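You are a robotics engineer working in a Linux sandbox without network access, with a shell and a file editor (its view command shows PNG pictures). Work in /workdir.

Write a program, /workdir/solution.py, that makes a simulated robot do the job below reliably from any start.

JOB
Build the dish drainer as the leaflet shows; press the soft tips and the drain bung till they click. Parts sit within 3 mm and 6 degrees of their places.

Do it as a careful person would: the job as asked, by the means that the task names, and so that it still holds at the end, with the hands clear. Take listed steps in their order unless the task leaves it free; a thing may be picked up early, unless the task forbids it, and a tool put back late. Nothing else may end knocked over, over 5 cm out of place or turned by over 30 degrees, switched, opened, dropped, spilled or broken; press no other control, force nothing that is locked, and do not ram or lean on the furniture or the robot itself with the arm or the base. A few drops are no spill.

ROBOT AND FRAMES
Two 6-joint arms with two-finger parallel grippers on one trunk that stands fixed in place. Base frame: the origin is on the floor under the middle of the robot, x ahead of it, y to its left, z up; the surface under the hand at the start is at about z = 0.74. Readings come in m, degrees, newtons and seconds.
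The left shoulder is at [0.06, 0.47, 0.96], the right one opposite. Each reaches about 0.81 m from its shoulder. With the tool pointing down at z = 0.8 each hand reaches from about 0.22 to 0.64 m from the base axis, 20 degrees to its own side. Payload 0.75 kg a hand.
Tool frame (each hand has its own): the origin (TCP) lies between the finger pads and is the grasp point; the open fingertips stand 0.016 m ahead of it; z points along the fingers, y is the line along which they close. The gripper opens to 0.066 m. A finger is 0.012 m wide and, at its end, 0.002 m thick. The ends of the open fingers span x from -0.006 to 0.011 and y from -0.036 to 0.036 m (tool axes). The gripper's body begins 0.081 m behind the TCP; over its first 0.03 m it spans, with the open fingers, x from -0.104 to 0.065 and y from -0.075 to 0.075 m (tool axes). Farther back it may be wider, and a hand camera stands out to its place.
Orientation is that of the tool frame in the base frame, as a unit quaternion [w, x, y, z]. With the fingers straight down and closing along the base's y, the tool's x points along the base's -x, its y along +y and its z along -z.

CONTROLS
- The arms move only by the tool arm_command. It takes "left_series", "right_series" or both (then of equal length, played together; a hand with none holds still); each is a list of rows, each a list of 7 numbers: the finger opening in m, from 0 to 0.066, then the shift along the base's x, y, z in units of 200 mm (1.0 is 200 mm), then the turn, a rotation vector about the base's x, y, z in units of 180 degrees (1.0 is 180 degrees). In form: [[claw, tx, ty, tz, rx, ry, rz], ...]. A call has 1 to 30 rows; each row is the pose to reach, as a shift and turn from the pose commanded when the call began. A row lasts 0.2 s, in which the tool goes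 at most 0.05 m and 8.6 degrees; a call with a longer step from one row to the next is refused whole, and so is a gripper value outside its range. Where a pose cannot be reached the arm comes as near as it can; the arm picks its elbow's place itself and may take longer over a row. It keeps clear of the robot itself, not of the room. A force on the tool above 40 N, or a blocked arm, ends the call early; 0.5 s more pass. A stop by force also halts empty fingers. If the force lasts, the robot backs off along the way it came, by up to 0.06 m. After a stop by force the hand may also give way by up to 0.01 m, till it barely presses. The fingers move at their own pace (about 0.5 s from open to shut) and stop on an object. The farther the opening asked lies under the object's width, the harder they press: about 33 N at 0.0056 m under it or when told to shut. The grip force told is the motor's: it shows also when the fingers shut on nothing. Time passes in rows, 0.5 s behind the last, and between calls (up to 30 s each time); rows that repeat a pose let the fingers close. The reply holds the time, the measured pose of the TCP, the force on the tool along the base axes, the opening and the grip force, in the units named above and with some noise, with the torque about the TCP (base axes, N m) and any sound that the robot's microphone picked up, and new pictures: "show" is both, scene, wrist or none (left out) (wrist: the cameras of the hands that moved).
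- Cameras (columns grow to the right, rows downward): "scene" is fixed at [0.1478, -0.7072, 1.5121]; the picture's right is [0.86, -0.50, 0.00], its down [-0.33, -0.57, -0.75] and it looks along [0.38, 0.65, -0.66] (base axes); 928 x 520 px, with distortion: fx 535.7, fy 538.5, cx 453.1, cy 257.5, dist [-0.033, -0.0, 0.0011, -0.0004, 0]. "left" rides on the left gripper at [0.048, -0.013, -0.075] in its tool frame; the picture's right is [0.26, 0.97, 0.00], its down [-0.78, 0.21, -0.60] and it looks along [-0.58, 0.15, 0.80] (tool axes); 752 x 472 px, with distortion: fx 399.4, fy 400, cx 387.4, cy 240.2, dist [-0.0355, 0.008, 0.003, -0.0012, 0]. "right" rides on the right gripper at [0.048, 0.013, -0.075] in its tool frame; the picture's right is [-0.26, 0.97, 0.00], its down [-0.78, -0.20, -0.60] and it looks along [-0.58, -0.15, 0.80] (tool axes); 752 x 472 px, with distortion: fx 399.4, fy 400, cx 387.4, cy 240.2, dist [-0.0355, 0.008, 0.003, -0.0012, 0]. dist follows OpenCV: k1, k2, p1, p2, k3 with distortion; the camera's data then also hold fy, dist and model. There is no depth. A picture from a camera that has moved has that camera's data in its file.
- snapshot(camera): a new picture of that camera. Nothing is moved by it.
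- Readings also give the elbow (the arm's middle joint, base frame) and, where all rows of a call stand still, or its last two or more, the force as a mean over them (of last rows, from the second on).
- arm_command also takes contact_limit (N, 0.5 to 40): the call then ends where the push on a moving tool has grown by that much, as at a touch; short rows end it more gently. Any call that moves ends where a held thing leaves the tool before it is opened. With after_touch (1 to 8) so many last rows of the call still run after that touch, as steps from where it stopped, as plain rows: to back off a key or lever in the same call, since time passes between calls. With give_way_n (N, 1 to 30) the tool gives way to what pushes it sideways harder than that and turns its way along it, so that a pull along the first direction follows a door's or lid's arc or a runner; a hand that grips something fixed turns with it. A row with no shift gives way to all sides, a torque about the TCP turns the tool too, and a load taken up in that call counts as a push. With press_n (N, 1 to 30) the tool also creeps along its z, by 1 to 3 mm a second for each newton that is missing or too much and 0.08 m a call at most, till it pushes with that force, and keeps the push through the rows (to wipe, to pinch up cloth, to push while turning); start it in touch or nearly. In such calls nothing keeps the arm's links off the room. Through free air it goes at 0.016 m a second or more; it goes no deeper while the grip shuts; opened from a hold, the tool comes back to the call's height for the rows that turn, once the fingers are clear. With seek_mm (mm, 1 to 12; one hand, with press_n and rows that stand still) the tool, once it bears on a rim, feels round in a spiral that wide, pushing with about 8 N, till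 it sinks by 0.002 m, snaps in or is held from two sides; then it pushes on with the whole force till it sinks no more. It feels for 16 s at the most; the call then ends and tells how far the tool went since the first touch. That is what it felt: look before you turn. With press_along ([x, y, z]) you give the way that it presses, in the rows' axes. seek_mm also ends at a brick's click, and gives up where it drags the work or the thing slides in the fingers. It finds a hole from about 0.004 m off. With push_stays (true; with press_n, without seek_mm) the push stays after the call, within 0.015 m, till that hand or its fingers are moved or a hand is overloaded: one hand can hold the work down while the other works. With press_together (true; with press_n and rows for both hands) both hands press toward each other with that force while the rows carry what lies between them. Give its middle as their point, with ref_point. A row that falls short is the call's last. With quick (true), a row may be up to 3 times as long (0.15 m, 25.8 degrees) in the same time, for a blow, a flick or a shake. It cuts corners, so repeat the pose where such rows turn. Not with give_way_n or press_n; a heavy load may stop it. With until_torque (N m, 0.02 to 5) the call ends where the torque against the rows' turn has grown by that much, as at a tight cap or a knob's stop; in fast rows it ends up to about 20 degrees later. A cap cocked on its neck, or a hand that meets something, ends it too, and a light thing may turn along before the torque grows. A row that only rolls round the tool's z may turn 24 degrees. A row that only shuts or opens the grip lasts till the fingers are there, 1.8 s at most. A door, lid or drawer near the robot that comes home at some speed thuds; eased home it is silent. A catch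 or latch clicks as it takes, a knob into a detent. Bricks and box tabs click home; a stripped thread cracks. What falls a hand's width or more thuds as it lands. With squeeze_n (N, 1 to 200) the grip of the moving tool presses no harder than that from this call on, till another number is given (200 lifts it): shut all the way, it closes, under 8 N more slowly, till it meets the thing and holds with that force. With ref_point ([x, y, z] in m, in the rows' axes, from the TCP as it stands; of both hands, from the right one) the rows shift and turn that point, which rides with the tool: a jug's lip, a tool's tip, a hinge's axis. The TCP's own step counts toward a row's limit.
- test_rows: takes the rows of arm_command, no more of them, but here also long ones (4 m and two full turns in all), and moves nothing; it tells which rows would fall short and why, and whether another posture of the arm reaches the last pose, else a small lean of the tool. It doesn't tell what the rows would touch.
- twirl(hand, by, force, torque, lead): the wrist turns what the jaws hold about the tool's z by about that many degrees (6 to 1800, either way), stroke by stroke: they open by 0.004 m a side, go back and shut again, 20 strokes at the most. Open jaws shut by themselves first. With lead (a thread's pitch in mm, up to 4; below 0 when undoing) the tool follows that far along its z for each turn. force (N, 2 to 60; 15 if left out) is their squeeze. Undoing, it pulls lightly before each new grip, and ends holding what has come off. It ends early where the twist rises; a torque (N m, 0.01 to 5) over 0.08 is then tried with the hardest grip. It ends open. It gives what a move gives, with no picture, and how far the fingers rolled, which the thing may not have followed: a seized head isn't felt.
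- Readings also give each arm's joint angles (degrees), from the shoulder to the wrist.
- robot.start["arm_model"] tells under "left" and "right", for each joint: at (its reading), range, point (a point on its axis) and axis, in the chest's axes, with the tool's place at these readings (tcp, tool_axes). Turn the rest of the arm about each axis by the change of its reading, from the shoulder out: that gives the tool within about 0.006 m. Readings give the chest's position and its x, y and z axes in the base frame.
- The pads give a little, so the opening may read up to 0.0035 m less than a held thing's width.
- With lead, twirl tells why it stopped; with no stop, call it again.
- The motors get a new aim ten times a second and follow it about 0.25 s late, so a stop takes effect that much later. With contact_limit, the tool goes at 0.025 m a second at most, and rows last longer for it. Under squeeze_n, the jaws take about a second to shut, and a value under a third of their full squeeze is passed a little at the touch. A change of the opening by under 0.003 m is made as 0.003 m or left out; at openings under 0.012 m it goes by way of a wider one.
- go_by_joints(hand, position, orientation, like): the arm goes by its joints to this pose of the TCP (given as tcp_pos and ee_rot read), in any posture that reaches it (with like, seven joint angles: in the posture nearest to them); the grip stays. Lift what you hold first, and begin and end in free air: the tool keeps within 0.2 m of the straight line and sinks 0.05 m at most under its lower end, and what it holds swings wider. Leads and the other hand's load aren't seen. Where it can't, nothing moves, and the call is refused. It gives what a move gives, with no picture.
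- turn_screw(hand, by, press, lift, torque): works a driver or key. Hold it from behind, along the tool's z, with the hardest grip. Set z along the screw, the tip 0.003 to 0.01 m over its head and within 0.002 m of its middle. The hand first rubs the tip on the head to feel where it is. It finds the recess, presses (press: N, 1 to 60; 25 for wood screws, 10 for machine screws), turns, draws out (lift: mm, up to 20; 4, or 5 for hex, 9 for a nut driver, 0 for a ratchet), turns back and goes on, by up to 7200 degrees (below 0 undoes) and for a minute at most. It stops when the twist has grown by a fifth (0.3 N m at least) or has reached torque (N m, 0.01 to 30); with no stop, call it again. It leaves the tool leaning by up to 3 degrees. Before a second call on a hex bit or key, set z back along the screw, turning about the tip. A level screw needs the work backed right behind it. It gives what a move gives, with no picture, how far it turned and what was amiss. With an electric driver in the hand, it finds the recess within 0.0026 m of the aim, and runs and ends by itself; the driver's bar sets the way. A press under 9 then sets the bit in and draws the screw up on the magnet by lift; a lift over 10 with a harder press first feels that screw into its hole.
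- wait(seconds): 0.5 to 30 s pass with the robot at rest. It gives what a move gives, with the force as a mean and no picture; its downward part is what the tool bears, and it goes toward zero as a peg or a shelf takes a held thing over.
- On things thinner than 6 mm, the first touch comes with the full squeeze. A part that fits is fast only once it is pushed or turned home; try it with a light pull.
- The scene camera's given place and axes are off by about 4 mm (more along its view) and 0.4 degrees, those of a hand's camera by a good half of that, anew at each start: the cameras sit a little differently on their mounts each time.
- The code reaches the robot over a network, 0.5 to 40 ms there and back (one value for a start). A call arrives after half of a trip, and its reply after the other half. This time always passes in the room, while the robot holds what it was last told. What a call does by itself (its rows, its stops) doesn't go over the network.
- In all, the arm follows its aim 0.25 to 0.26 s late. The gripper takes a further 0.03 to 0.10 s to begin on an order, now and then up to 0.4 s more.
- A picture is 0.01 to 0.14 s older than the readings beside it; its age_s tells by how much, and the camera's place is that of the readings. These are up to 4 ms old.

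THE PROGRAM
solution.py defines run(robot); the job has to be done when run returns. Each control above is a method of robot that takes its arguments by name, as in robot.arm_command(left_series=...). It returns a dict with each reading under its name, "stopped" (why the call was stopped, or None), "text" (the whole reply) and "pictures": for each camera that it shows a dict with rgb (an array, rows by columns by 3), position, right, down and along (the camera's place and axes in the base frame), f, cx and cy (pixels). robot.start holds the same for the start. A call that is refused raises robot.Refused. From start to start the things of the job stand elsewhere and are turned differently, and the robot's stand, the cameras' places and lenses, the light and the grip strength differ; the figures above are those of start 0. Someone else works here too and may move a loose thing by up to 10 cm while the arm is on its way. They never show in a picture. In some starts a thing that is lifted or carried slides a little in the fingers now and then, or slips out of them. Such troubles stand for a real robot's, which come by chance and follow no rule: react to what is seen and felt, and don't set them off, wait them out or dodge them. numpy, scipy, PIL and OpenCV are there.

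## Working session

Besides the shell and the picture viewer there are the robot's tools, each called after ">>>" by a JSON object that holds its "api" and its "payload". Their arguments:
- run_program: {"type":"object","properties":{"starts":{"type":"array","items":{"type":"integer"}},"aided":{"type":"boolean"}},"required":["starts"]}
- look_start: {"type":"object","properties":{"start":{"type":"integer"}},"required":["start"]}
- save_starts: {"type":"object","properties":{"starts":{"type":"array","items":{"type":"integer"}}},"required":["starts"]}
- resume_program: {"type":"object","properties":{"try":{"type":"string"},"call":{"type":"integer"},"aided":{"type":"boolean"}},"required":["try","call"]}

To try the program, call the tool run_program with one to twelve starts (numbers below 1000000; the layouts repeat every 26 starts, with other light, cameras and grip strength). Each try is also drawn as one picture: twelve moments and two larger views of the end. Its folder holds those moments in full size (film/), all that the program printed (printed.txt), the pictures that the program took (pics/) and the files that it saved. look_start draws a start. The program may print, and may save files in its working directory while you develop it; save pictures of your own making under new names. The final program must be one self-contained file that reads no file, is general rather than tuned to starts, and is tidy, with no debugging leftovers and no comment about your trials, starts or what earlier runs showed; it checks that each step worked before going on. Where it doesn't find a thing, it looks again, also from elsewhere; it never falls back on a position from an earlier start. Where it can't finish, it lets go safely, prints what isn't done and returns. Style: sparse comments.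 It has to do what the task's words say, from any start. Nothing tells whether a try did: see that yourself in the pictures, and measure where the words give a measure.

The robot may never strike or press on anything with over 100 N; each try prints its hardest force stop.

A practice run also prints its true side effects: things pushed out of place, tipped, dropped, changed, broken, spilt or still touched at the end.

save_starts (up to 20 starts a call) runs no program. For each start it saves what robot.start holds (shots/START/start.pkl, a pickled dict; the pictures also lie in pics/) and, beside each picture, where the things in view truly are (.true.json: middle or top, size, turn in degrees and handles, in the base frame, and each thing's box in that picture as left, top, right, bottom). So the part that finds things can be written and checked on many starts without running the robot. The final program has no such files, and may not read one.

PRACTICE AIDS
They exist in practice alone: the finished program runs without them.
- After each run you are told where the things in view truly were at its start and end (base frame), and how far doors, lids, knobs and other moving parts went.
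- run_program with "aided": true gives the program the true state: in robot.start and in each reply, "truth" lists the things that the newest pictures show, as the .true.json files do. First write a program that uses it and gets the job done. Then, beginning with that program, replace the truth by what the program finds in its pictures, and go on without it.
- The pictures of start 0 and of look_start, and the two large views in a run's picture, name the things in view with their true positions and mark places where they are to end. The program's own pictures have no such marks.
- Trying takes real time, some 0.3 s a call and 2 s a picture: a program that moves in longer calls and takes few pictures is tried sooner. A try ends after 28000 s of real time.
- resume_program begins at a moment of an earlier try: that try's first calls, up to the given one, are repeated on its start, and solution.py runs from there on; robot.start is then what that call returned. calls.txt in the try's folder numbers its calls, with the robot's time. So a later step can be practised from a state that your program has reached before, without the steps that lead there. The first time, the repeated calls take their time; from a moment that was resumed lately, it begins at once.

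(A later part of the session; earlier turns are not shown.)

```bash
cd /workdir; cat src/d_arm.py src/f_room.py
```

```text
# ---------------------------------------------------------------- arms

UPPER_ARM, FOREARM, WRIST = np.array([.05955, 0, .3]), .3, .1997
LOW, HIGH = np.array([-170, -95, 24, -165, 8, -168]) * DEG, np.array([170, 68.5, 160, 165, 108, 168]) * DEG
STIFFNESS = np.array([43, 265, 227, 10, 37, 10.])
SAG = np.array([0, .149, .11, .7, .26, 0]) * DEG
SLACK, SLACK_PER_LOAD = np.array([.14, .33, .22, .13, .2, .15]) * DEG, np.array([0, .09, .035, 0, 0, 0]) * DEG
WIDE = .066
FINGER = np.array([wedge((-1.6, 8.4, 0, 2.2, 16.7), (-22, 21, 0, 27, -40)), wedge((-26, 29, 4, 27, -40), (-26, 29, 6, 27, -72))])
PALM = np.array([corners(low, high) for low, high in (
    ((-23, -76, -102), (22, 76, -72)), ((-38, -40, -104), (31, 40, -73)), ((-118, -30, -137), (-30, 30, -94)),
    ((-30, -30, -225), (30, 30, -100)))]) * MM
LINK = .036


def frames(q):
    """The hand's pose and each joint's place and axis, in the shoulder's frame."""
    R, turned = np.eye(3), []
    for joint, axis in enumerate((2, 1, 1, 2, 1, 2)):
        R = R @ about(axis, q[..., joint])
        turned.append(R)
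    elbow = turned[1] @ UPPER_ARM
    wrist = elbow + turned[2][..., 2] * FOREARM
    return (pose(wrist + R[..., 2] * WRIST, R), np.stack([0 * elbow, 0 * elbow, elbow, wrist, wrist, wrist], -2),
            np.stack([M[..., axis] for M, axis in zip(turned, (2, 1, 1, 2, 1, 2))], -2))


def joints_for(T):
    """Joint angles, elbow up, for hand poses in the shoulder's frame; NaN where they are out of reach."""
    wrist = T[..., :3, 3] - T[..., :3, 2] * WRIST
    r, upper, bend = np.hypot(wrist[..., 0], wrist[..., 1]), norm(UPPER_ARM), np.arctan2(UPPER_ARM[0], UPPER_ARM[2])
    c = (r * r + wrist[..., 2] ** 2 - upper ** 2 - FOREARM ** 2) / (2 * upper * FOREARM)
    b = np.where(np.abs(c) < 1, np.arccos(np.clip(c, -1, 1)), np.nan)
    q1 = np.arctan2(wrist[..., 1], wrist[..., 0])
    q2 = np.arctan2(r, wrist[..., 2]) - np.arctan2(FOREARM * np.sin(b), upper + FOREARM * c) - bend
    M = np.swapaxes(rot_z(q1) @ rot_y(q2 + b + bend), -1, -2) @ T[..., :3, :3]
    return np.stack([q1, q2, b + bend, np.arctan2(M[..., 1, 2], M[..., 0, 2]), np.arccos(np.clip(M[..., 2, 2], -1, 1)),
                     np.arctan2(M[..., 2, 1], -M[..., 2, 0])], -1)


def leeway(q):
    """How far the joints are from their nearest limit; negative where they are past it or out of reach."""
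    return np.nan_to_num(np.minimum(q - LOW, HIGH - q).min(-1), nan=-1.)


def jacobian(q):
    T, places, spindles = frames(q)
    return np.vstack([np.cross(spindles, T[:3, 3] - places).T, spindles.T])


def loads(q):
    """Torque of the arm's own weight on each joint."""
    T, places, spindles = frames(q)
    elbow, wrist = places[..., 2, :], places[..., 3, :]
    torque = 0
    for middle, mass, joints in ((elbow / 2, 1., 2), ((elbow + wrist) / 2, 1.2, 3), (wrist + T[..., :3, 2] * .09, .9, 5)):
        torque = torque - 9.81 * mass * np.cross(spindles, middle[..., None, :] - places)[..., 2] * (np.arange(6) < joints)
    return torque


def aims_for(q, move, bias=np.zeros((2, 6))):
    """What the soft joints must be told so that they arrive at q by this move."""
    load, way = loads(q), np.clip(move / (.05 * DEG), -1, 1)
    return q - SAG * load + (SLACK + SLACK_PER_LOAD * np.abs(load)) * way + (bias[0] * (1 - way) + bias[1] * (1 + way)) / 2


def rows_between(a, b):
    """How many rows at top speed the hand needs from joint angles a to b."""
    T = frames(np.linspace(a, b, 7))[0]
    turning = np.arccos(np.clip(((T[1:, ..., :3, :3] * T[:-1, ..., :3, :3]).sum((-1, -2)) - 1) / 2, -1, 1))
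    return np.maximum(norm(np.diff(T[..., :3, 3], axis=0), axis=-1) / .046, turning / .14).max(0) * 6


def camera_mount(side):
    R = np.array([[.256 * side, -.7757, -.5769], [.9667, .2053 * side, .1529 * side], [0, -.5968, .8024]])
    return pose([.0477, -.0126 * side, -.0748], nearest_rotation(R))


@functools.lru_cache(256)
def gripper(opening, side=0):
    """The gripper's solids and points on their edges, in the hand's frame. Without a side there is room for either camera."""
    finger = FINGER + EY * opening / 2
    fingers = np.concatenate([finger, finger * [1, -1, 1]])
    camera = [corners((30, -25, -96), (65, 25, -70)) * MM]
    if side:
        camera = [moved(camera_mount(side), corners((-9, -9, -18), (9, 9, 1)) * MM), corners((30, -20 * side, -96), (48, 0, -78)) * MM]
    body = np.concatenate([PALM, camera])
    return np.concatenate([fingers, body]), np.vstack([skin(fingers[::2], .014), skin(fingers[1::2], .03), skin(body, .04)])


def finger_edges(width):
    out = []
    for s in (1, -1):
        def at(*v):
            return (np.array(v) * MM + EY * width / 2) * [1, s, 1]
        for a, b, outward in ((at(8.39, 2.07, 16.68), at(19.04, 24.74, -36), [1, s, 1]),
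                              (at(-1.58, 0, 16.68), at(-21.34, 5.44, -40), [-1, -.3 * s, 0])):
            out.append(line(a + (b - a) * .03, a + (b - a) * .8, outward, LIT, 1, step=.0012))
        out.append(line(at(-.6, 0, 16.68), at(7.4, 0, 16.68), [0, -s, .3], LIT, 1, step=.0006))
    return np.vstack(out)


def least_width(width):
    """The least opening that is read while the fingers hold a thing of this width."""
    return max(min(width, .02) * .55 - .0025, width - .02, .0003)


class Arm:
    """One arm. Its true base, joint zeros and camera mount are worked out from what its camera sees."""

    def __init__(self, robot, name):
        self.robot, self.name, self.side = robot, name, 1 if name == 'left' else -1
        s = self.side
        self.shoulder = np.add(robot.start['chest position'], robot.start['arm_model'][name]['point'][1])
        self.mount = self.nominal = camera_mount(s)
        self.zero, self.base = np.zeros(6), None
        self.errors, self.sightings, self.finger_fit = np.zeros(18), [], None
        self.prior = np.diag(1 / np.r_[[.012] * 3, np.array([.7, .7, .7, .8, .8, .8, 2.2, 2.2, 2.2]) * DEG,
                                       [.002] * 3, [.25 * DEG] * 3] ** 2)
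        self.cov = np.linalg.inv(self.prior)
        self.opening, self.held, self.grip, self.grip_info, self.grip_width = WIDE, None, None, None, 0
        self.park, self.aside = np.array([[5 * s, -25, 115, 0, 80, 0], [5 if s > 0 else -60, -22, 118, 0, 80, 0]]) * DEG
        self.read(robot.start)
        self.aim, self.bias, self.clicked = aims_for(self.q, 0), np.zeros((2, 6)), False
        self.synced, self.partner = False, None

    def read(self, reply):
        told = np.array(reply[self.name + '_joint angles'])[[0, 1, 3, 4, 5, 6]] * DEG
        q = told * [-self.side, 1, 1, -self.side, 1, -self.side]
        R = Rotation.from_quat(np.roll(reply[self.name + '_ee_rot'], -1)).as_matrix()
        miss = offset(pose(reply[self.name + '_tcp_pos'] - self.shoulder, R), frames(q)[0])
        w = np.repeat([1 / 1e-4, 1 / 1.5e-3], 3)
        self.q = q + np.linalg.lstsq(np.vstack([jacobian(q) * w[:, None], np.eye(6) / 8e-4]), np.r_[miss * w, np.zeros(6)], rcond=None)[0]
        self.width = reply[self.name + '_width']
        self.carry()

    def carry(self):
        if self.held:
            self.held.T = self.hand() @ self.grip

    def doubt_grip(self):
        """The pads fix the part across them, but it may slide and turn between them."""
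        self.grip_info = taken_at(spread([.002, .0008, .002], np.array([2, 5, 2]) * DEG), EZ * .008 - self.grip[:3, 3])

    def hold(self, fit):
        """Takes a fit of the held part for true, if it is a good one."""
        if fit.share > .45:
            self.grip, self.grip_info = fit.T, softened(np.linalg.inv(fit.cov), spread(.0007, .7 * DEG))
            self.carry()
        return fit.share > .45

    def hand(self, q=None):
        return self.base @ frames((self.q if q is None else q) + self.zero)[0]

    def solve(self, T):
        return joints_for(inverse(self.base) @ T) - self.zero

    def bones(self, q):
        """Places of the shoulder, elbow and wrist."""
        return moved(self.base, frames(q + self.zero)[1][..., 1:4, :])

    def solids(self, q=None, opening=None):
        q = self.q if q is None else q
        opening = round(self.width if opening is None else opening, 3)
        P = self.bones(q)
        across = np.cross(P[1] - P[0], P[2] - P[1])
        links = [moved(pose(a, axes(b - a, across)), corners([-LINK] * 3, (LINK, LINK, norm(b - a) + LINK / 2))) for a, b in zip(P, P[1:])]
        return np.concatenate([moved(self.hand(q), gripper(opening)[0]), links])

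    def place(self, kit):
        self.base = self.rough_base = inverse(kit) @ pose(self.shoulder)

    def camera(self, q):
        """The camera's pose and how it moves with the 18 errors."""
        T, places, spindles = frames(q + self.zero)
        T, places, spindles = self.base @ T, moved(self.base, places), spindles @ self.base[:3, :3].T
        C = T @ self.mount
        places, spindles = np.vstack([np.tile(self.base[:3, 3], (3, 1)), places]), np.vstack([np.eye(3), spindles])
        J = np.zeros((6, 18))
        J[:3, :3], J[:3, 3:12], J[3:, 3:12] = np.eye(3), np.cross(spindles, C[:3, 3] - places).T, spindles.T
        J[:3, 12:15] = J[3:, 15:] = T[:3, :3]
        return C, J

    def calibrate(self):
        """Fits the errors to the sightings so far; those near in time and posture count most."""
        self.sightings = self.sightings[:8] + self.sightings[8:][-22:]
        for _ in range(2 if len(self.sightings) > 8 else 4):
            H, g = self.prior.copy(), -self.prior @ self.errors
            if self.finger_fit:
                W = softened(self.finger_fit.info, spread(.15 * MM, .08 * DEG))
                H[12:, 12:] += W
                g[12:] += W @ offset(self.finger_fit.T, self.mount)
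            for age, (q, T, info) in enumerate(self.sightings[::-1]):
                C, J = self.camera(q)
                doubt = .12 + min(.4, norm(q - self.sightings[-1][0])) + .012 * age
                W, r = softened(info, spread(doubt * MM, .17 * doubt * DEG)), offset(T, C)
                W = W / (1 + r @ W @ r / 40) if len(self.sightings) > 4 else W
                H += J.T @ W @ J
                g += J.T @ W @ r
            self.cov = np.linalg.inv(H)
            self.errors = self.errors + self.cov @ g
            self.base, self.zero = nudged(self.rough_base, self.errors[:6]), self.errors[6:12]
            self.mount = nudged(self.nominal, self.errors[12:])
        self.carry()

    def fit_fingers(self, pic):
        kept, pic.T = pic.T, self.nominal
        fit = fit_camera(pic, finger_edges(self.width), spread(.002, .22 * DEG), (30, 24, 16, 10, 6, 4, 3, 2), self.mount, .06)
        pic.T = kept
        if fit.share > .45 and (not self.finger_fit or fit.support > self.finger_fit.support):
            self.finger_fit = fit
            self.calibrate()

    def send(self, aims, **options):
        """Plays joint aims, one for each row; too long steps are split."""
        aims = np.vstack([self.aim, aims])
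        counts = np.ceil(rows_between(aims[:-1], aims[1:]) * .95 + 1e-6).astype(int)
        aims = np.vstack([np.linspace(a, b, n + 1)[1:] for a, b, n in zip(aims, aims[1:], counts)])
        for first in range(0, len(aims), 30):
            start, piece = frames(self.aim)[0], aims[first:first + 30]
            rows = [np.r_[self.opening, offset(T, start) / np.repeat([.2, np.pi], 3)].tolist() for T in frames(piece)[0]]
            reply = self.robot.arm_command(**{self.name + '_series': rows}, **(options if first + 30 >= len(aims) else {}))
            self.read(reply)
            self.aim = piece[-1]
            for sound in re.findall('snap|click|pop', str(reply.get('heard'))):
                self.clicked = sound != 'pop'
            if reply['stopped']:
                for arm in (self, self.partner):  # a stop makes both arms count from where they are
                    arm.read(reply)
                    arm.aim, arm.synced = arm.q, False
                break
        return reply

    def sync(self):
        """Tells the arm a pose outright, so that it is known what later rows count from."""
        aim = aims_for(self.q, 0)
        T = frames(aim)[0]
        self.read(self.robot.go_by_joints(hand=self.name, position=(T[:3, 3] + self.shoulder).tolist(),
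                                          orientation=np.roll(Rotation.from_matrix(T[:3, :3]).as_quat(), 1).tolist()))
        self.aim, self.synced = aim, True

    def follow(self, path, pace=1., free=True, **options):
        """Goes from one set of joint angles to the next and eases to a halt. Free moves teach it the joints' friction."""
        aims = []
        for a, b in zip([self.q] + path, path):
            steps = np.linspace(0, 1, int(rows_between(a, b) / pace) + 2)
            if b is path[-1]:
                steps = np.r_[steps[:-1], 1 - steps[1] * np.array([.4, .1] if len(steps) > 2 else []), 1, 1]
            aims.append(aims_for(a + np.outer(steps, b - a), b - a, self.bias))
        reply = self.send(np.vstack(aims), **options)
        if reply['stopped']:
            raise Trouble(f'the {self.name} arm was stopped: {reply["stopped"]}')
        if free:
            self.learn(self.q - a, b - a)
        return reply

    def learn(self, made, meant):
        spare = np.clip(self.aim - aims_for(self.q, meant), -.6 * DEG, .6 * DEG)
        for joint in np.nonzero((np.abs(meant) > .05 * DEG) | (np.abs(made) > .05 * DEG))[0]:
            way = int(meant[joint] > 0)
            self.bias[way, joint] += .3 * (spare[joint] - self.bias[way, joint])

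    def reach(self, T):
        q = self.solve(T)
        if leeway(q) < -3 * DEG or np.abs(q - self.q).max() > 1.2:
            raise Trouble(f'the {self.name} arm cannot reach on')
        return q

    def slide(self, T, pace=.25, free=True, **options):
        """Takes the hand to the pose T in a straight line."""
        start = self.hand()
        way = offset(T, start)
        steps = np.linspace(0, 1, int(max(norm(way[:3]) / .046, norm(way[3:]) / .14) / pace) + 2)
        steps = np.r_[steps[:-1], [1 - steps[1] / 3] * (len(steps) > 2), 1]
        self.reach(T)
        Q = np.array([self.reach(nudged(start, way * s)) for s in steps])
        meant = np.gradient(Q, steps, axis=0)
        reply = self.send(aims_for(Q, meant, self.bias)[np.r_[:len(Q), -1]], **options)
        if reply['stopped']:
            raise Trouble(f'the {self.name} arm was stopped: {reply["stopped"]}')
        trace(self.name, free, Q[0], Q[-1], meant[-1], self.aim, self.q, self.bias.copy())  #D
        if free:
            self.learn(self.q - Q[0], meant[-1])
        return reply

    def settle(self, T, point=np.zeros(3), within=.0008, height=.6):
        """Brings the hand to the pose T till this point of it is near enough to its place; height weighs the error in z."""
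        for _ in range(4):
            miss = moved(self.hand(), point) - moved(T, point)
            note('   settle', miss * 1e3)  #D
            if norm(miss * [1, 1, height]) < within:
                break
            self.slide(T)

    def softness(self):
        """How far the hand gives upward for each newton."""
        return (jacobian(self.q)[2] ** 2 / STIFFNESS).sum()

    def lean(self, T, force):
        """Goes to the pose T and bears straight down with this further force on what holds against it."""
        q = self.reach(T)
        aim = aims_for(q, q - self.q, self.bias) + jacobian(q)[:3].T @ (-EZ * force) / STIFFNESS
        rows = 2 + int(norm(T[:3, 3] - self.hand()[:3, 3]) / .008)
        return self.send(np.linspace(self.aim, aim, rows + 1)[np.r_[1:rows + 1, rows]])

    def ease(self):
        """Stops leaning."""
        self.send([aims_for(self.q, 0, self.bias)] * 2)

    def open(self, opening, **options):
        self.opening = min(opening, WIDE)
        return self.send([self.aim] * 3, **options)


# ---------------------------------------------------------------- keeping clear of things

class Part:
    """A part, its pose T (None while it is lost), the poses where it may be found then, and the seat that it is built into.
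    handy is a pose in which it was found to stay within reach."""

    def __init__(self, shape, T=None):
        self.shape, self.T, self.former, self.seat, self.handy = shape, T, [], None, None
        self.info, self.sure = spread(.004, 10 * DEG), False

    def lose(self):
        self.former, self.T, self.sure = [self.T] + self.former[:1], None, False

    @property
    def middle(self):
        return moved(self.T, self.shape.middle)


class Room:
    def __init__(self, arms, kit, eye):
        self.arms, self.parts, self.fixed, self.wary, self.dice = arms, [], fixtures(), True, np.random.default_rng(0)
        self.floors = np.array([corners((-.34, -.7, -.3), (.5, .7, 0)), corners(np.r_[BOARD_LOW, -.1], np.r_[BOARD_HIGH, BOARD]),
                                corners(np.r_[-TRAY_HALF, -.1], np.r_[TRAY_HALF, FLOOR])])
        robot = np.array([corners((-.3, -.7, 0), (.18, .7, .85)), corners((-.3, -.24, 0), (.13, .24, 2)), corners(eye - .06, eye + .06)])
        self.walls = np.concatenate([[corners((.44, -1, 0), (1, 1, 2)), corners((-1, .62, 0), (1, 1, 2)), corners((-.34, -2, 0), (1, -.64, .16))],
                                     moved(inverse(kit), robot.reshape(-1, 3)).reshape(-1, 8, 3)])
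        self.leaflet = corners((.18, -.34, 0), (.44, .34, .28))

    def things(self, *without):
        """Balls of the parts, those in the hands included."""
        return np.vstack([np.zeros((0, 4))] + [carried(p.T, p.shape.solid) for p in self.parts if p.T is not None and p not in without])

    def clearance(self, arm, Q, opening, without=(), loaded=True, other=None, berth=.012):
        """How far the arm stays from everything at the joint angles Q, up to 30 mm.
        other gives the other arm's solids, if not those that it has now; it is given a further berth."""
        other = arm.partner.solids() if other is None else other
        H, bones = arm.hand(Q), arm.bones(Q)
        solids, points = gripper(round(opening, 3), arm.side)
        B = np.vstack([self.fixed, self.things(arm.held, *without), balls(skin(other[:-2], .025), berth)])
        middle = moved(H, EZ * -.08)
        B = B[((B[:, :3] > middle.min(0) - .2) & (B[:, :3] < middle.max(0) + .2)).all(1)]
        least = np.full(len(Q), .03)
        for first in range(0, len(Q), 200):
            X = moved(inverse(H[first:first + 200]).astype(np.float32), B[:, :3])
            i, j = np.nonzero((X[..., 2] < .06) & (X[..., 2] > -.26) & (np.abs(X[..., 1]) < .12) & (np.abs(X[..., 0] + .025) < .135))
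            np.minimum.at(least, first + i, gap(solids, X[i, j]) - B[j, 3])
        along = np.linspace(0, 1, 8)[:, None]
        own = [(bones[:, 1:2] + (bones[:, 2:] - bones[:, 1:2]) * along, np.full(8, LINK))]
        if arm.held and loaded:
            own.append((moved(H @ arm.grip, arm.held.shape.solid[:, :3]), arm.held.shape.solid[:, 3]))
        tree = cKDTree(np.vstack([B[:, :3], EZ * 9]))
        for P, r in own:
            d, j = tree.query(P, 3, distance_upper_bound=r.max() + .04)
            least = np.minimum(least, (d - np.r_[B[:, 3], 0, 0][j] - r[:, None]).min((1, 2)))
        fixed = np.concatenate([self.floors, self.walls, [self.leaflet]] + [[corners((-.34, -.62, 0), (.3, .62, .125))]] * self.wary)
        for P, r in own + [(moved(H, points), 0)]:
            least = np.minimum(least, (gap(fixed, P) - r).min(1))
            if len(other):
                least = np.minimum(least, (gap(other, P) - r).min(1) - berth)
        return least

    def path(self, arm, goal, opening, margin=.014, scatter=0, **options):
        """Joint angles by way of which the arm gets to the goal, or None. It may try so many random ones near each end."""
        ends = np.array([arm.q, goal])
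        spare = np.minimum(self.clearance(arm, ends, opening, **options) - .003, margin)
        tips = arm.hand(ends)[:, :3, 3]
        nodes = [ends, [arm.park]] + [ends + (arm.park - ends) * s for s in (.25, .5, np.array([0, .5, .3, 0, 0, 0]))]
        for up, back in ((.04, 0), (.09, 0), (.15, 0), (.03, .05), (.08, .08)):
            nodes.append(arm.solve(raised(backed(arm.hand(ends), back), up)))
        nodes = np.vstack(nodes)
        nodes = np.vstack([nodes, (nodes[:, None] + nodes[None, :2]).reshape(-1, 6) / 2 - np.array([0, .25, 0, 0, 0, 0])])
        scattered = ends + self.dice.normal([0, -.15, 0, 0, 0, 0], [.25, .2, .2, .4, .3, .7], (scatter, 2, 6))
        nodes = np.vstack([nodes, scattered.reshape(-1, 6)])
        nodes = nodes[(leeway(nodes) > 0) | (np.arange(len(nodes)) < 2)]
        nodes = nodes[(self.clearance(arm, nodes, opening, **options) > margin * .7) | (np.arange(len(nodes)) < 2)]
        length = rows_between(*np.broadcast_arrays(nodes[:, None], nodes[None])) + 3
        tried = set()
        while len(tried) < 150 + 5 * scatter:
            before = dijkstra(length, indices=1, return_predecessors=True)[1]
            way = [0]
            while way[-1] > 1 or len(way) == 1:
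                way.append(before[way[-1]])
            if way[-1] < 0:
                break
            for a, b in zip(way, way[1:]):
                if (a, b) not in tried:
                    tried.add((a, b))
                    Q = np.linspace(nodes[a], nodes[b], int(np.abs(nodes[b] - nodes[a]) @ [.7, .6, .5, .2, .3, .13] / .016) + 3)
                    need = (spare + .25 * norm(arm.hand(Q)[:, None, :3, 3] - tips, axis=2)).min(1)
                    if (self.clearance(arm, Q, opening, **options) < np.minimum(need, margin)).any():
                        length[a, b] = length[b, a] = 0
                        break
            else:
                return list(nodes[way[1:]])
        return None
```

```bash
cd /workdir; cat src/e_shape.py
```

```text
# ---------------------------------------------------------------- shapes of the parts
# Each part's frame has its origin in the middle of the end that goes down and its z pointing up as built.

PLAY = .012
RIBBED = .022


def leaning(degrees):
    """Direction in the xz plane that leans so far from straight down."""
    return np.array([np.sin(degrees * DEG), 0, -np.cos(degrees * DEG)])


class Shape:
    """Edges, solid, resting poses and grasps of one kind of part; spins are the turns that leave it the same.
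    It may be set down in its first few rests (lays) to change the grasp, or else be passed from hand to hand.
    A makeshift grasp closes on one of the pinches, nearly along one of the flats if it has any, and else comes from above."""
    lays, tint, core, pinches, flats = 0, None, .004, (), ()

    @property
    def approach(self):
        return backed if len(self.flats) else raised

    def __init__(self, middle, solid, hull, spins, rests):
        self.middle, self.solid, self.hull = np.array(middle) * MM, solid, hull
        self.spins = pose(R=rot_z(np.arange(spins) * 2 * np.pi / spins))
        self.rests = [pose(R=R) @ pose(-self.middle) for R in rests]
        self.size = norm(hull - self.middle, axis=1).max()
        self.grasps, self.widths, self.costs = np.zeros((0, 4, 4)), np.zeros(0), np.zeros(0)

    def fits(self, grasps, opening, margin):
        """Whether the open gripper is clear of the part in all these poses."""
        P = moved(inverse(grasps), self.solid[:, :3])
        return (gap(gripper(round(opening, 3))[0], P) - self.solid[:, 3]).min() > margin

    def add_grasp(self, point, pointing, closing, depth, width, cost=0.):
        """The point (mm) is to lie between the pads, depth mm ahead of the hand's origin."""
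        for R in axes(pointing, np.outer([1, -1], closing)):
            T = pose((point - R @ [3, 0, depth]) * MM, R)
            if self.fits(backed(T, np.array([0, .02, .04])), min(width * MM + PLAY, WIDE), .003):
                self.grasps = np.concatenate([self.grasps, [T]])
                self.widths, self.costs = np.r_[self.widths, width * MM], np.r_[self.costs, cost]

    def squeezed(self, closing, width):
        """The shape that the part has between fingers that close along this direction to this width."""
        return self

    def yaws(self, rest, step):
        """The resting pose turned about the vertical, without turns that look alike."""
        period = 2 * np.pi / len(self.spins) if abs(rest[2, 2]) > .99 else 2 * np.pi
        return pose(R=rot_z(np.arange(0, period - 1e-6, period if period < .3 else step))) @ rest

    def set_down(self, T):
        """The poses T, raised or lowered till they touch the ground."""
        hull = moved(T, self.hull)
        return raised(T, (ground(hull) - hull[..., 2]).max(-1))


class Turned(Shape):
    """A part that is round about z. Its outline (radius, height in mm) runs from the bottom's middle to the top's."""

    def __init__(self, outline, layer, solid, rests):
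        self.outline, self.layer = np.array(outline, float) * MM, layer
        hull = np.vstack([rings(EZ * z, r, 0, 0, n=10)[:, :3] for r, z in self.outline[1:-1]])
        super().__init__((0, 0, outline[-1][1] / 2), solid, hull, 24, [rot_y(a * DEG) for a in rests])

    def add_stubby_grasps(self, high, low):
        """Across the body, from either end or from the side."""
        for lean in (0, 20, 35, 45, 55, 65, 78, 90, 102, 115, 125, 135, 160, 180):
            for depth, cost in ((10.5, 0), (13.5, .5)):
                self.add_grasp((0, 0, high if lean < 70 else low if lean > 110 else (high + low) / 2), leaning(lean), EY, depth, 18, cost)

    def contains(self, P):
        r, z = self.outline.T
        return np.hypot(P[..., 0], P[..., 1]) < np.interp(P[..., 2], z + np.arange(len(z)) * 1e-9, r, 0, 0) - .0004

    def edges(self, eye):
        r, z = self.outline.T
        N = unit(np.c_[np.diff(z), -np.diff(r)])
        far, side = np.hypot(eye[0], eye[1]), np.arctan2(eye[1], eye[0])
        need = N[:, 0] * r[:-1] - N[:, 1] * (eye[2] - z[:-1])
        out = []
        for i in np.nonzero(np.abs(need) < N[:, 0] * far)[0]:
            for a in side + np.arccos(need[i] / (N[i, 0] * far)) * np.array([1, -1]):
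                o = np.array([np.cos(a), np.sin(a), 0])
                out.append(line(o * r[i] + EZ * z[i], o * r[i + 1] + EZ * z[i + 1], o * N[i, 0] + EZ * N[i, 1], self.layer, -1, step=.002))
        for i in range(1, len(N)):
            if N[i - 1, 0] * N[i, 1] > N[i - 1, 1] * N[i, 0]:
                E = rings(EZ * z[i], r[i], self.layer, -1, n=28)
                ahead = E[:, 6:9] @ eye
                E[:, 6:9] = unit(E[:, 6:9] * (N[i - 1, 0] + N[i, 0]) + EZ * (N[i - 1, 1] + N[i, 1]))
                out.append(E[(N[i - 1, 0] * ahead > need[i - 1]) != (N[i, 0] * ahead > need[i])])
        E = np.vstack(out)
        sight = E[:, None, :3] + unit(eye - E[:, :3])[:, None] * np.arange(-.024, .0241, .002)[:, None]
        return E[~self.contains(sight).any(1)]


class Tip(Turned):
    name, lays, tint, core = 'tip', 2, (TEAL, .4), .006

    def __init__(self):
        super().__init__([(0, 0), (7.6, 0), (9, 1.4), (9, 16.4), (5, 20), (0, 20)], TEAL, balls([(0, 0, .007), (0, 0, .012)], .0097), (0, 90, 139, 180))
        self.add_stubby_grasps(11.5, 7.5)
        self.pinches = np.outer([.009, .005, .013], EZ)

    def edges(self, eye):
        if unit(eye)[2] > -.2:
            return super().edges(eye)
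        bore, mouth = rings(EZ * .0012, .0049, GREY, 1, 1.2, 20), rings((0, 0, 0), .0062, GREY, 1, 1.2, 20)
        sight = eye - bore[:, :3]
        shown = norm((bore[:, :3] - sight * .0012 / sight[:, 2:])[:, :2], axis=1) < .0062
        return np.vstack([super().edges(eye), bore[shown], mouth[~shown]])

    def squeezed(self, closing, width):
        twin, S = copy.copy(self), np.eye(3) + np.clip(width / .0175 - 1, -.3, 0) * np.outer(closing, closing)
        twin.edges = lambda eye: placed(self.edges(np.linalg.solve(S, eye)), pose(R=S))
        return twin


class Bung(Turned):
    name, lays, tint, core = 'bung', 1, (ORANGE, .55), .006

    def __init__(self):
        super().__init__([(0, 0), (4.8, 0), (5.8, 1.2), (5.8, 5.5), (8.9, 8), (8.9, 24.3), (7.4, 25.9), (0, 25.9)], ORANGE,
                         np.array([(0, 0, .005, .0063), (0, 0, .014, .0097), (0, 0, .019, .0097)]), (90, 180))
        self.add_stubby_grasps(19.5, 15)
        self.pinches = np.outer([.015, .011, .021, .005], EZ)


class Peg(Turned):
    name, tint, core, BAND = 'peg', (ORANGE, .3), .004, (.088, .096)

    def __init__(self):
        super().__init__([(0, 0), (4, 0), (5, 1), (5, 99), (4, 100), (0, 100)], ORANGE, chain([(0, 0, .004), (0, 0, .096)], .0054, .005), (90,))
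        for lean in (20, 35, 45, 55, 65, 80, 90, 105, 120):
            for height, cost in ((86, 0), (68, .05), (50, .2), (36, .4)):
                self.add_grasp((0, 0, height), leaning(lean), EY, 7, 10, cost)
                if 75 < lean < 110:
                    self.add_grasp((0, 0, height), leaning(lean), EY, 13.5, 10, cost + 1)

    def edges(self, eye):
        E = super().edges(eye)
        E[(E[:, 2] > self.BAND[0]) & (E[:, 2] < self.BAND[1]), 9] = TEAL
        out = [E]
        for z, sign in zip(self.BAND, (1, -1)):
            E = rings(EZ * z, .005, TEAL, sign, 2, 28)
            out.append(E[facing(E, eye) > .35])
            out[-1][:, 6:9] = EZ
        return np.vstack(out)


class Hoop(Shape):
    name, WIRE, HALF, TOP, BEND = 'hoop', .003, .045, .0886, .022

    def __init__(self):
        a = np.linspace(0, np.pi / 2, 9)
        half = np.vstack([(self.HALF, 0, 0), np.c_[self.HALF + self.BEND * (np.cos(a) - 1), 0 * a, self.TOP + self.BEND * (np.sin(a) - 1)]])
        solid = chain(np.vstack([half, half[::-1] * [-1, 1, 1]]), self.WIRE, .004)
        self.path, self.ways = solid[:, :3], unit(np.gradient(solid[:, :3], axis=0))
        hull = np.vstack([self.path[np.r_[:len(solid):6, -1]] + self.WIRE * d for d in (EY, -EY)])
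        super().__init__((0, 0, 52), solid, hull, 2, [rot_x(np.pi / 2)])
        for lean, bearing in zip(*grid((0, 15, 30, 40, 50, 60, 75, 90), range(-90, 91, 15))):
            pointing = rot_z(bearing * DEG) @ leaning(lean)
            if abs(pointing[0]) < .8 and (lean or not bearing):
                closing = unit(np.cross(pointing, EX))
                self.add_grasp((0, 0, self.TOP / MM), pointing, closing, 8, 6, closing[2] ** 2 + pointing[0] ** 2)
        for side, lean in zip(*grid((1, -1), (-45, -25, 0, 25, 45))):
            self.add_grasp((0, 0, self.TOP / MM), rot_z(lean * DEG) @ EY * side, EZ, 14.5 if lean == 0 else 17, 6, 2.5)
            self.add_grasp((self.HALF / MM * side, 0, 45), rot_x(lean * DEG) @ EY * side, EX, 14.5 if lean == 0 else 17, 6, 2.5)

    def edges(self, eye):
        ends = [line(c - d * .002, c + d * .002, -EZ, ANY, 0, 2, .001) for c in self.path[[0, -1]] for d in [unit(np.cross(eye - c, EZ))]]
        for E in ends:
            sight = eye - E[0, :3]
            E[:, :3] += unit(sight * [1, 1, 0]) * np.sign(sight[2]) * .002
        return np.vstack([rod(self.path[1:-1], self.ways[1:-1], self.WIRE, eye, ANY, 0, 1., .004)] + ends)


class Cup(Shape):
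    """The teal cup has ribs on the walls at +x and -x, which take the divider."""
    lays, core, HALF, HEIGHT, CORNER, WALL, SLOTS = 2, .02, .026, .085, .006, .0025, np.arange(2, 7) * .01

    def __init__(self, ribbed):
        self.ribbed, self.layer = ribbed, (TEAL, -1) if ribbed else (ANY, 0)
        self.name, self.tint = ('teal cup', (TEAL, .4)) if ribbed else ('white cup', (BUSY, .15))
        self.rim, self.out = rounded(np.full(2, self.HALF), self.CORNER, 0, .005)
        solid = [balls(self.rim - self.out * .0015 + EZ * (self.HEIGHT - .0015), .002), balls((self.rim - self.out * .003)[::2] + EZ * .003, .004),
                 balls(np.c_[tuple(grid((-.017, 0, .017), (-.017, 0, .017), np.linspace(.01, .068, 5)))], .0095)]
        solid += [chain([c + EZ * .005, c + EZ * .08], .0045, .007) for c in corners((-.0213, -.0213, 0), (.0213, .0213, 0))[::2]]
        hull = np.c_[tuple(grid(np.linspace(-.026, .026, 4), np.linspace(-.026, .026, 4), (0, self.HEIGHT)))]
        super().__init__((0, 0, 42.5), np.vstack(solid), hull, 2 if ribbed else 4, [np.eye(3), rot_y(np.pi / 2), rot_y(np.pi)])
        for closing in (EY, EX)[:1 + ribbed]:
            for lean in (0, 20, 35, 45, 55, 65, 80, 90, 110, 130, 160, 180):
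                for height, cost in ((72, 0), (58, .2)) if lean < 100 else ((20, 0), (40, .2)):
                    self.add_grasp((0, 0, height), axes(EZ, closing) @ leaning(lean), closing, 6, 52, cost)
        self.pinches, self.flats = np.vstack([SIDES * .012 + EZ * z for z in (.05, .074, .022)]), SIDES

    def edges(self, eye):
        along, out = np.cross(EZ, self.out), []
        seen = ((eye - self.rim) * self.out).sum(1) > 0
        for z, up in ((.0005, -1), (self.HEIGHT, 1)):
            E = edges(self.rim + EZ * z, along, unit(self.out + EZ * up), *self.layer, .55 + .15 * up, .004)
            out.append(E[seen != ((eye[2] - z) * up > 0)])
        for c in corners(np.r_[[self.CORNER - self.HALF] * 2, 0], np.r_[[self.HALF - self.CORNER] * 2, 0])[::2]:
            E = rod(c + np.outer(np.linspace(.004, .081, 16), EZ), EZ, self.CORNER, eye, *self.layer, .7, .005)
            out.append(E[(E[:, 6:8] * c[:2] >= 0).all(1)])
        if unit(eye - EZ * self.HEIGHT)[2] > .2:
            out.append(edges(self.rim - self.out * self.WALL + EZ * self.HEIGHT, along, self.out, GREY, 1, .7, .004)[seen])
        u, z, s = grid(np.linspace(-.013, .013, 6), self.SLOTS, (-1, 1))
        ends, level = grid((-1, 1), self.SLOTS)
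        layer = TEAL if self.ribbed else GREY
        for o in SIDES:
            if unit(eye - o * self.HALF - EZ * .04) @ o > .25:
                t = np.cross(EZ, o)
                out.append(edges(o * self.HALF + np.outer(u, t) + np.outer(z + s * .002, EZ), t, np.outer(s, EZ), layer, 1, 1, .005))
                out.append(edges(o * self.HALF + np.outer(ends * .0165, t) + np.outer(level, EZ), EZ, np.outer(ends, t), layer, 1, 1, .003))
        return np.vstack(out)

    def ribs(self, pics, T):
        """Above 0 where the walls at x look more ribbed than those at y; 0 where that cannot be seen."""
        u, z = grid(np.linspace(-.009, .009, 25), np.linspace(.068, .08, 7))
        rough = [[], []]
        for pic in pics:
            for k, o in enumerate(SIDES):
                P = o * .021 + np.outer(u, np.cross(EZ, o)) + np.outer(z, EZ)
                sight = moved(inverse(T), pic.eye) - P
                at_rim = P + sight * ((self.HEIGHT - z) / np.maximum(sight[:, 2], 1e-6))[:, None]
                if (np.abs(at_rim[:, :2]) < .0235).all() and unit(sight[0]) @ o < -.15 and pic.shows(moved(T, P)).all():
                    profile = pic.sample(pic.layer(GREY), pic.project(moved(T, P))).reshape(25, 7).mean(1)
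                    rough[k % 2].append(np.std(profile - np.polyval(np.polyfit(u[::7], profile, 2), u[::7])))
        note('  ribs', rough)  #D
        return np.log(np.mean(rough[0] or RIBBED) / np.mean(rough[1] or RIBBED))


class Divider(Shape):
    name, tint, core = 'divider', (ORANGE, .55), .015
    OUTLINE = np.array([(22, 0), (22, 80), (13.5, 80), (13.5, 102), (-13.5, 102), (-13.5, 80), (-22, 80), (-22, 0), (22, 0)]) * MM

    def __init__(self):
        self.rim = np.insert(self.OUTLINE, 1, 0, axis=1)
        inner = np.c_[tuple(grid(np.linspace(-.015, .015, 7), [0], np.linspace(.008, .073, 12)))]
        tab = np.c_[tuple(grid((-.006, 0, .006), [0], (.08, .087, .094)))]
        solid = np.vstack([chain(self.rim * [.95, 1, .98] + EZ * .001, .002, .004), balls(inner, .0025), balls(tab, .0025)])
        super().__init__((0, 0, 48), solid, np.vstack([self.rim + EY * .0015, self.rim - EY * .0015]), 2, [rot_x(np.pi / 2)])
        for lean in (0, 20, 35, 45, 55, 65, 80, 90, 105, 120):
            for point, cost in (((0, 0, 95), 0), ((-4, 0, 62), .2), ((-8, 0, 45), .2), ((-8, 0, 25), .5)):
                self.add_grasp(point, leaning(lean), EY, 9, 3, cost)
        for side, lean, height in zip(*grid((1, -1), (-40, -20, 0, 20, 40), (20, 60))):
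            self.add_grasp((0, 0, height), rot_x(lean * DEG) @ EY * side, EX, 16 + abs(lean) / 10, 44, 3)

    def edges(self, eye):
        out = []
        for a, b in zip(self.rim, self.rim[1:]):
            o = unit(np.cross(b - a, -EY))
            face = EY * np.sign(eye[1]) * (-1 if (eye - a) @ o > 0 else 1)
            out.append(line(a + (b - a) * .03 + face * .0015, b - (b - a) * .03 + face * .0015, o + face, ORANGE, -1, step=.003))
        return np.vstack(out)


class Leaflet:
    """The leaning card. Its origin is the middle of its lower edge."""
    LEAN = 29.6 * DEG
    FACE = pose((0, 0, .002), axes([-np.cos(LEAN), 0, np.sin(LEAN)], [np.sin(LEAN), 0, np.cos(LEAN)]))
    DARK = [[(79.6, 11), (187, 11), (187, 80), (79.6, 80)], [(-192, 213), (-102, 188.6), (-75, 226), (-166, 248.6)]]
    CARD = [(-210, .5), (210, .5), (210, 301), (-210, 301)]

    def __init__(self):
        out = []
        for outline, look in [(self.CARD, (ANY, 0, .6))] + [(outline, (GREY, 1, 1.5)) for outline in self.DARK]:
            P = np.c_[outline + outline[:1], np.zeros(5)] * MM
            out += [line(a + (b - a) * .06, b - (b - a) * .06, unit(np.cross(b - a, EZ)), *look, step=.008) for a, b in zip(P, P[1:])]
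        out[0][:, 9:11] = GREY, -1
        self.printed = placed(np.vstack(out), self.FACE)
        self.solid = moved(self.FACE, corners((-.212, -.01, -.06), (.212, .303, .002)))

    def edges(self, eye):
        return self.printed


def search(pics, shape, poses, shifts, keep, resting=True, count=70):
    """The best of these poses, each tried with all the shifts (and set down on the ground if resting)."""
    found = []
    for T in poses:
        D = shifts.copy()
        if resting:
            hull = moved(T, shape.hull)
            hull = hull[np.argsort(hull[:, 2])[:12], None] + D
            D[:, 2] += (ground(hull) - hull[..., 2]).max(0)
        score, mean = np.zeros(len(D)), D.mean(0)
        for pic in pics:
            at = pose(mean) @ T
            E = placed(shape.edges(moved(inverse(at), pic.eye)), at)
            _, n, w = in_picture(pic, E)
            pick = thinned(w, count)
            if len(pick) < 4:
                continue
            E, n = E[pick], n[pick].astype(np.float32)
            X = (pic.local(E[:, :3])[:, None] + (D - mean) @ pic.T[:3, :3]).astype(np.float32)
            uv = pic.lens(X)
            seen = pic.open_at(uv, X[..., 2])
            for kind in np.unique(E[:, 9]):
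                own = E[:, 9] == kind
                dot = (pic.sample(slopes(pic, int(kind)), uv[own]) * n[own, None]).sum(2)
                dot = np.maximum(np.where(E[own, 10:11] == 0, np.abs(dot), dot * E[own, 10:11]), 0)
                score += ((dot * dot * dot - np.where(E[own, 10:11] == 0, .25, .15)) * seen[own]).sum(0) * w.sum() / len(pick)
        for _ in range(2):
            k = score.argmax()
            found.append((score[k], pose(D[k]) @ T))
            score[norm(D - D[k], axis=1) < .007] = -1e9
    return [T for _, T in sorted(found, key=lambda f: -f[0])[:keep]]


def find_leaflet(pics):
    card = Leaflet()
    x, y = grid(np.arange(-.05, .05, .005), np.arange(-.16, .16, .005))
    starts = search(pics, card, pose((.25, 0, 0), rot_z(np.arange(-14, 15, 2) * DEG)), np.c_[x, y, 0 * x], 3, False, 110)
    prior = spread([.02, .02, .003], np.array([.3, 1, 3]) * DEG)
    return max((Fit(pics, card.edges, T, prior) for T in starts), key=lambda f: f.support)
```

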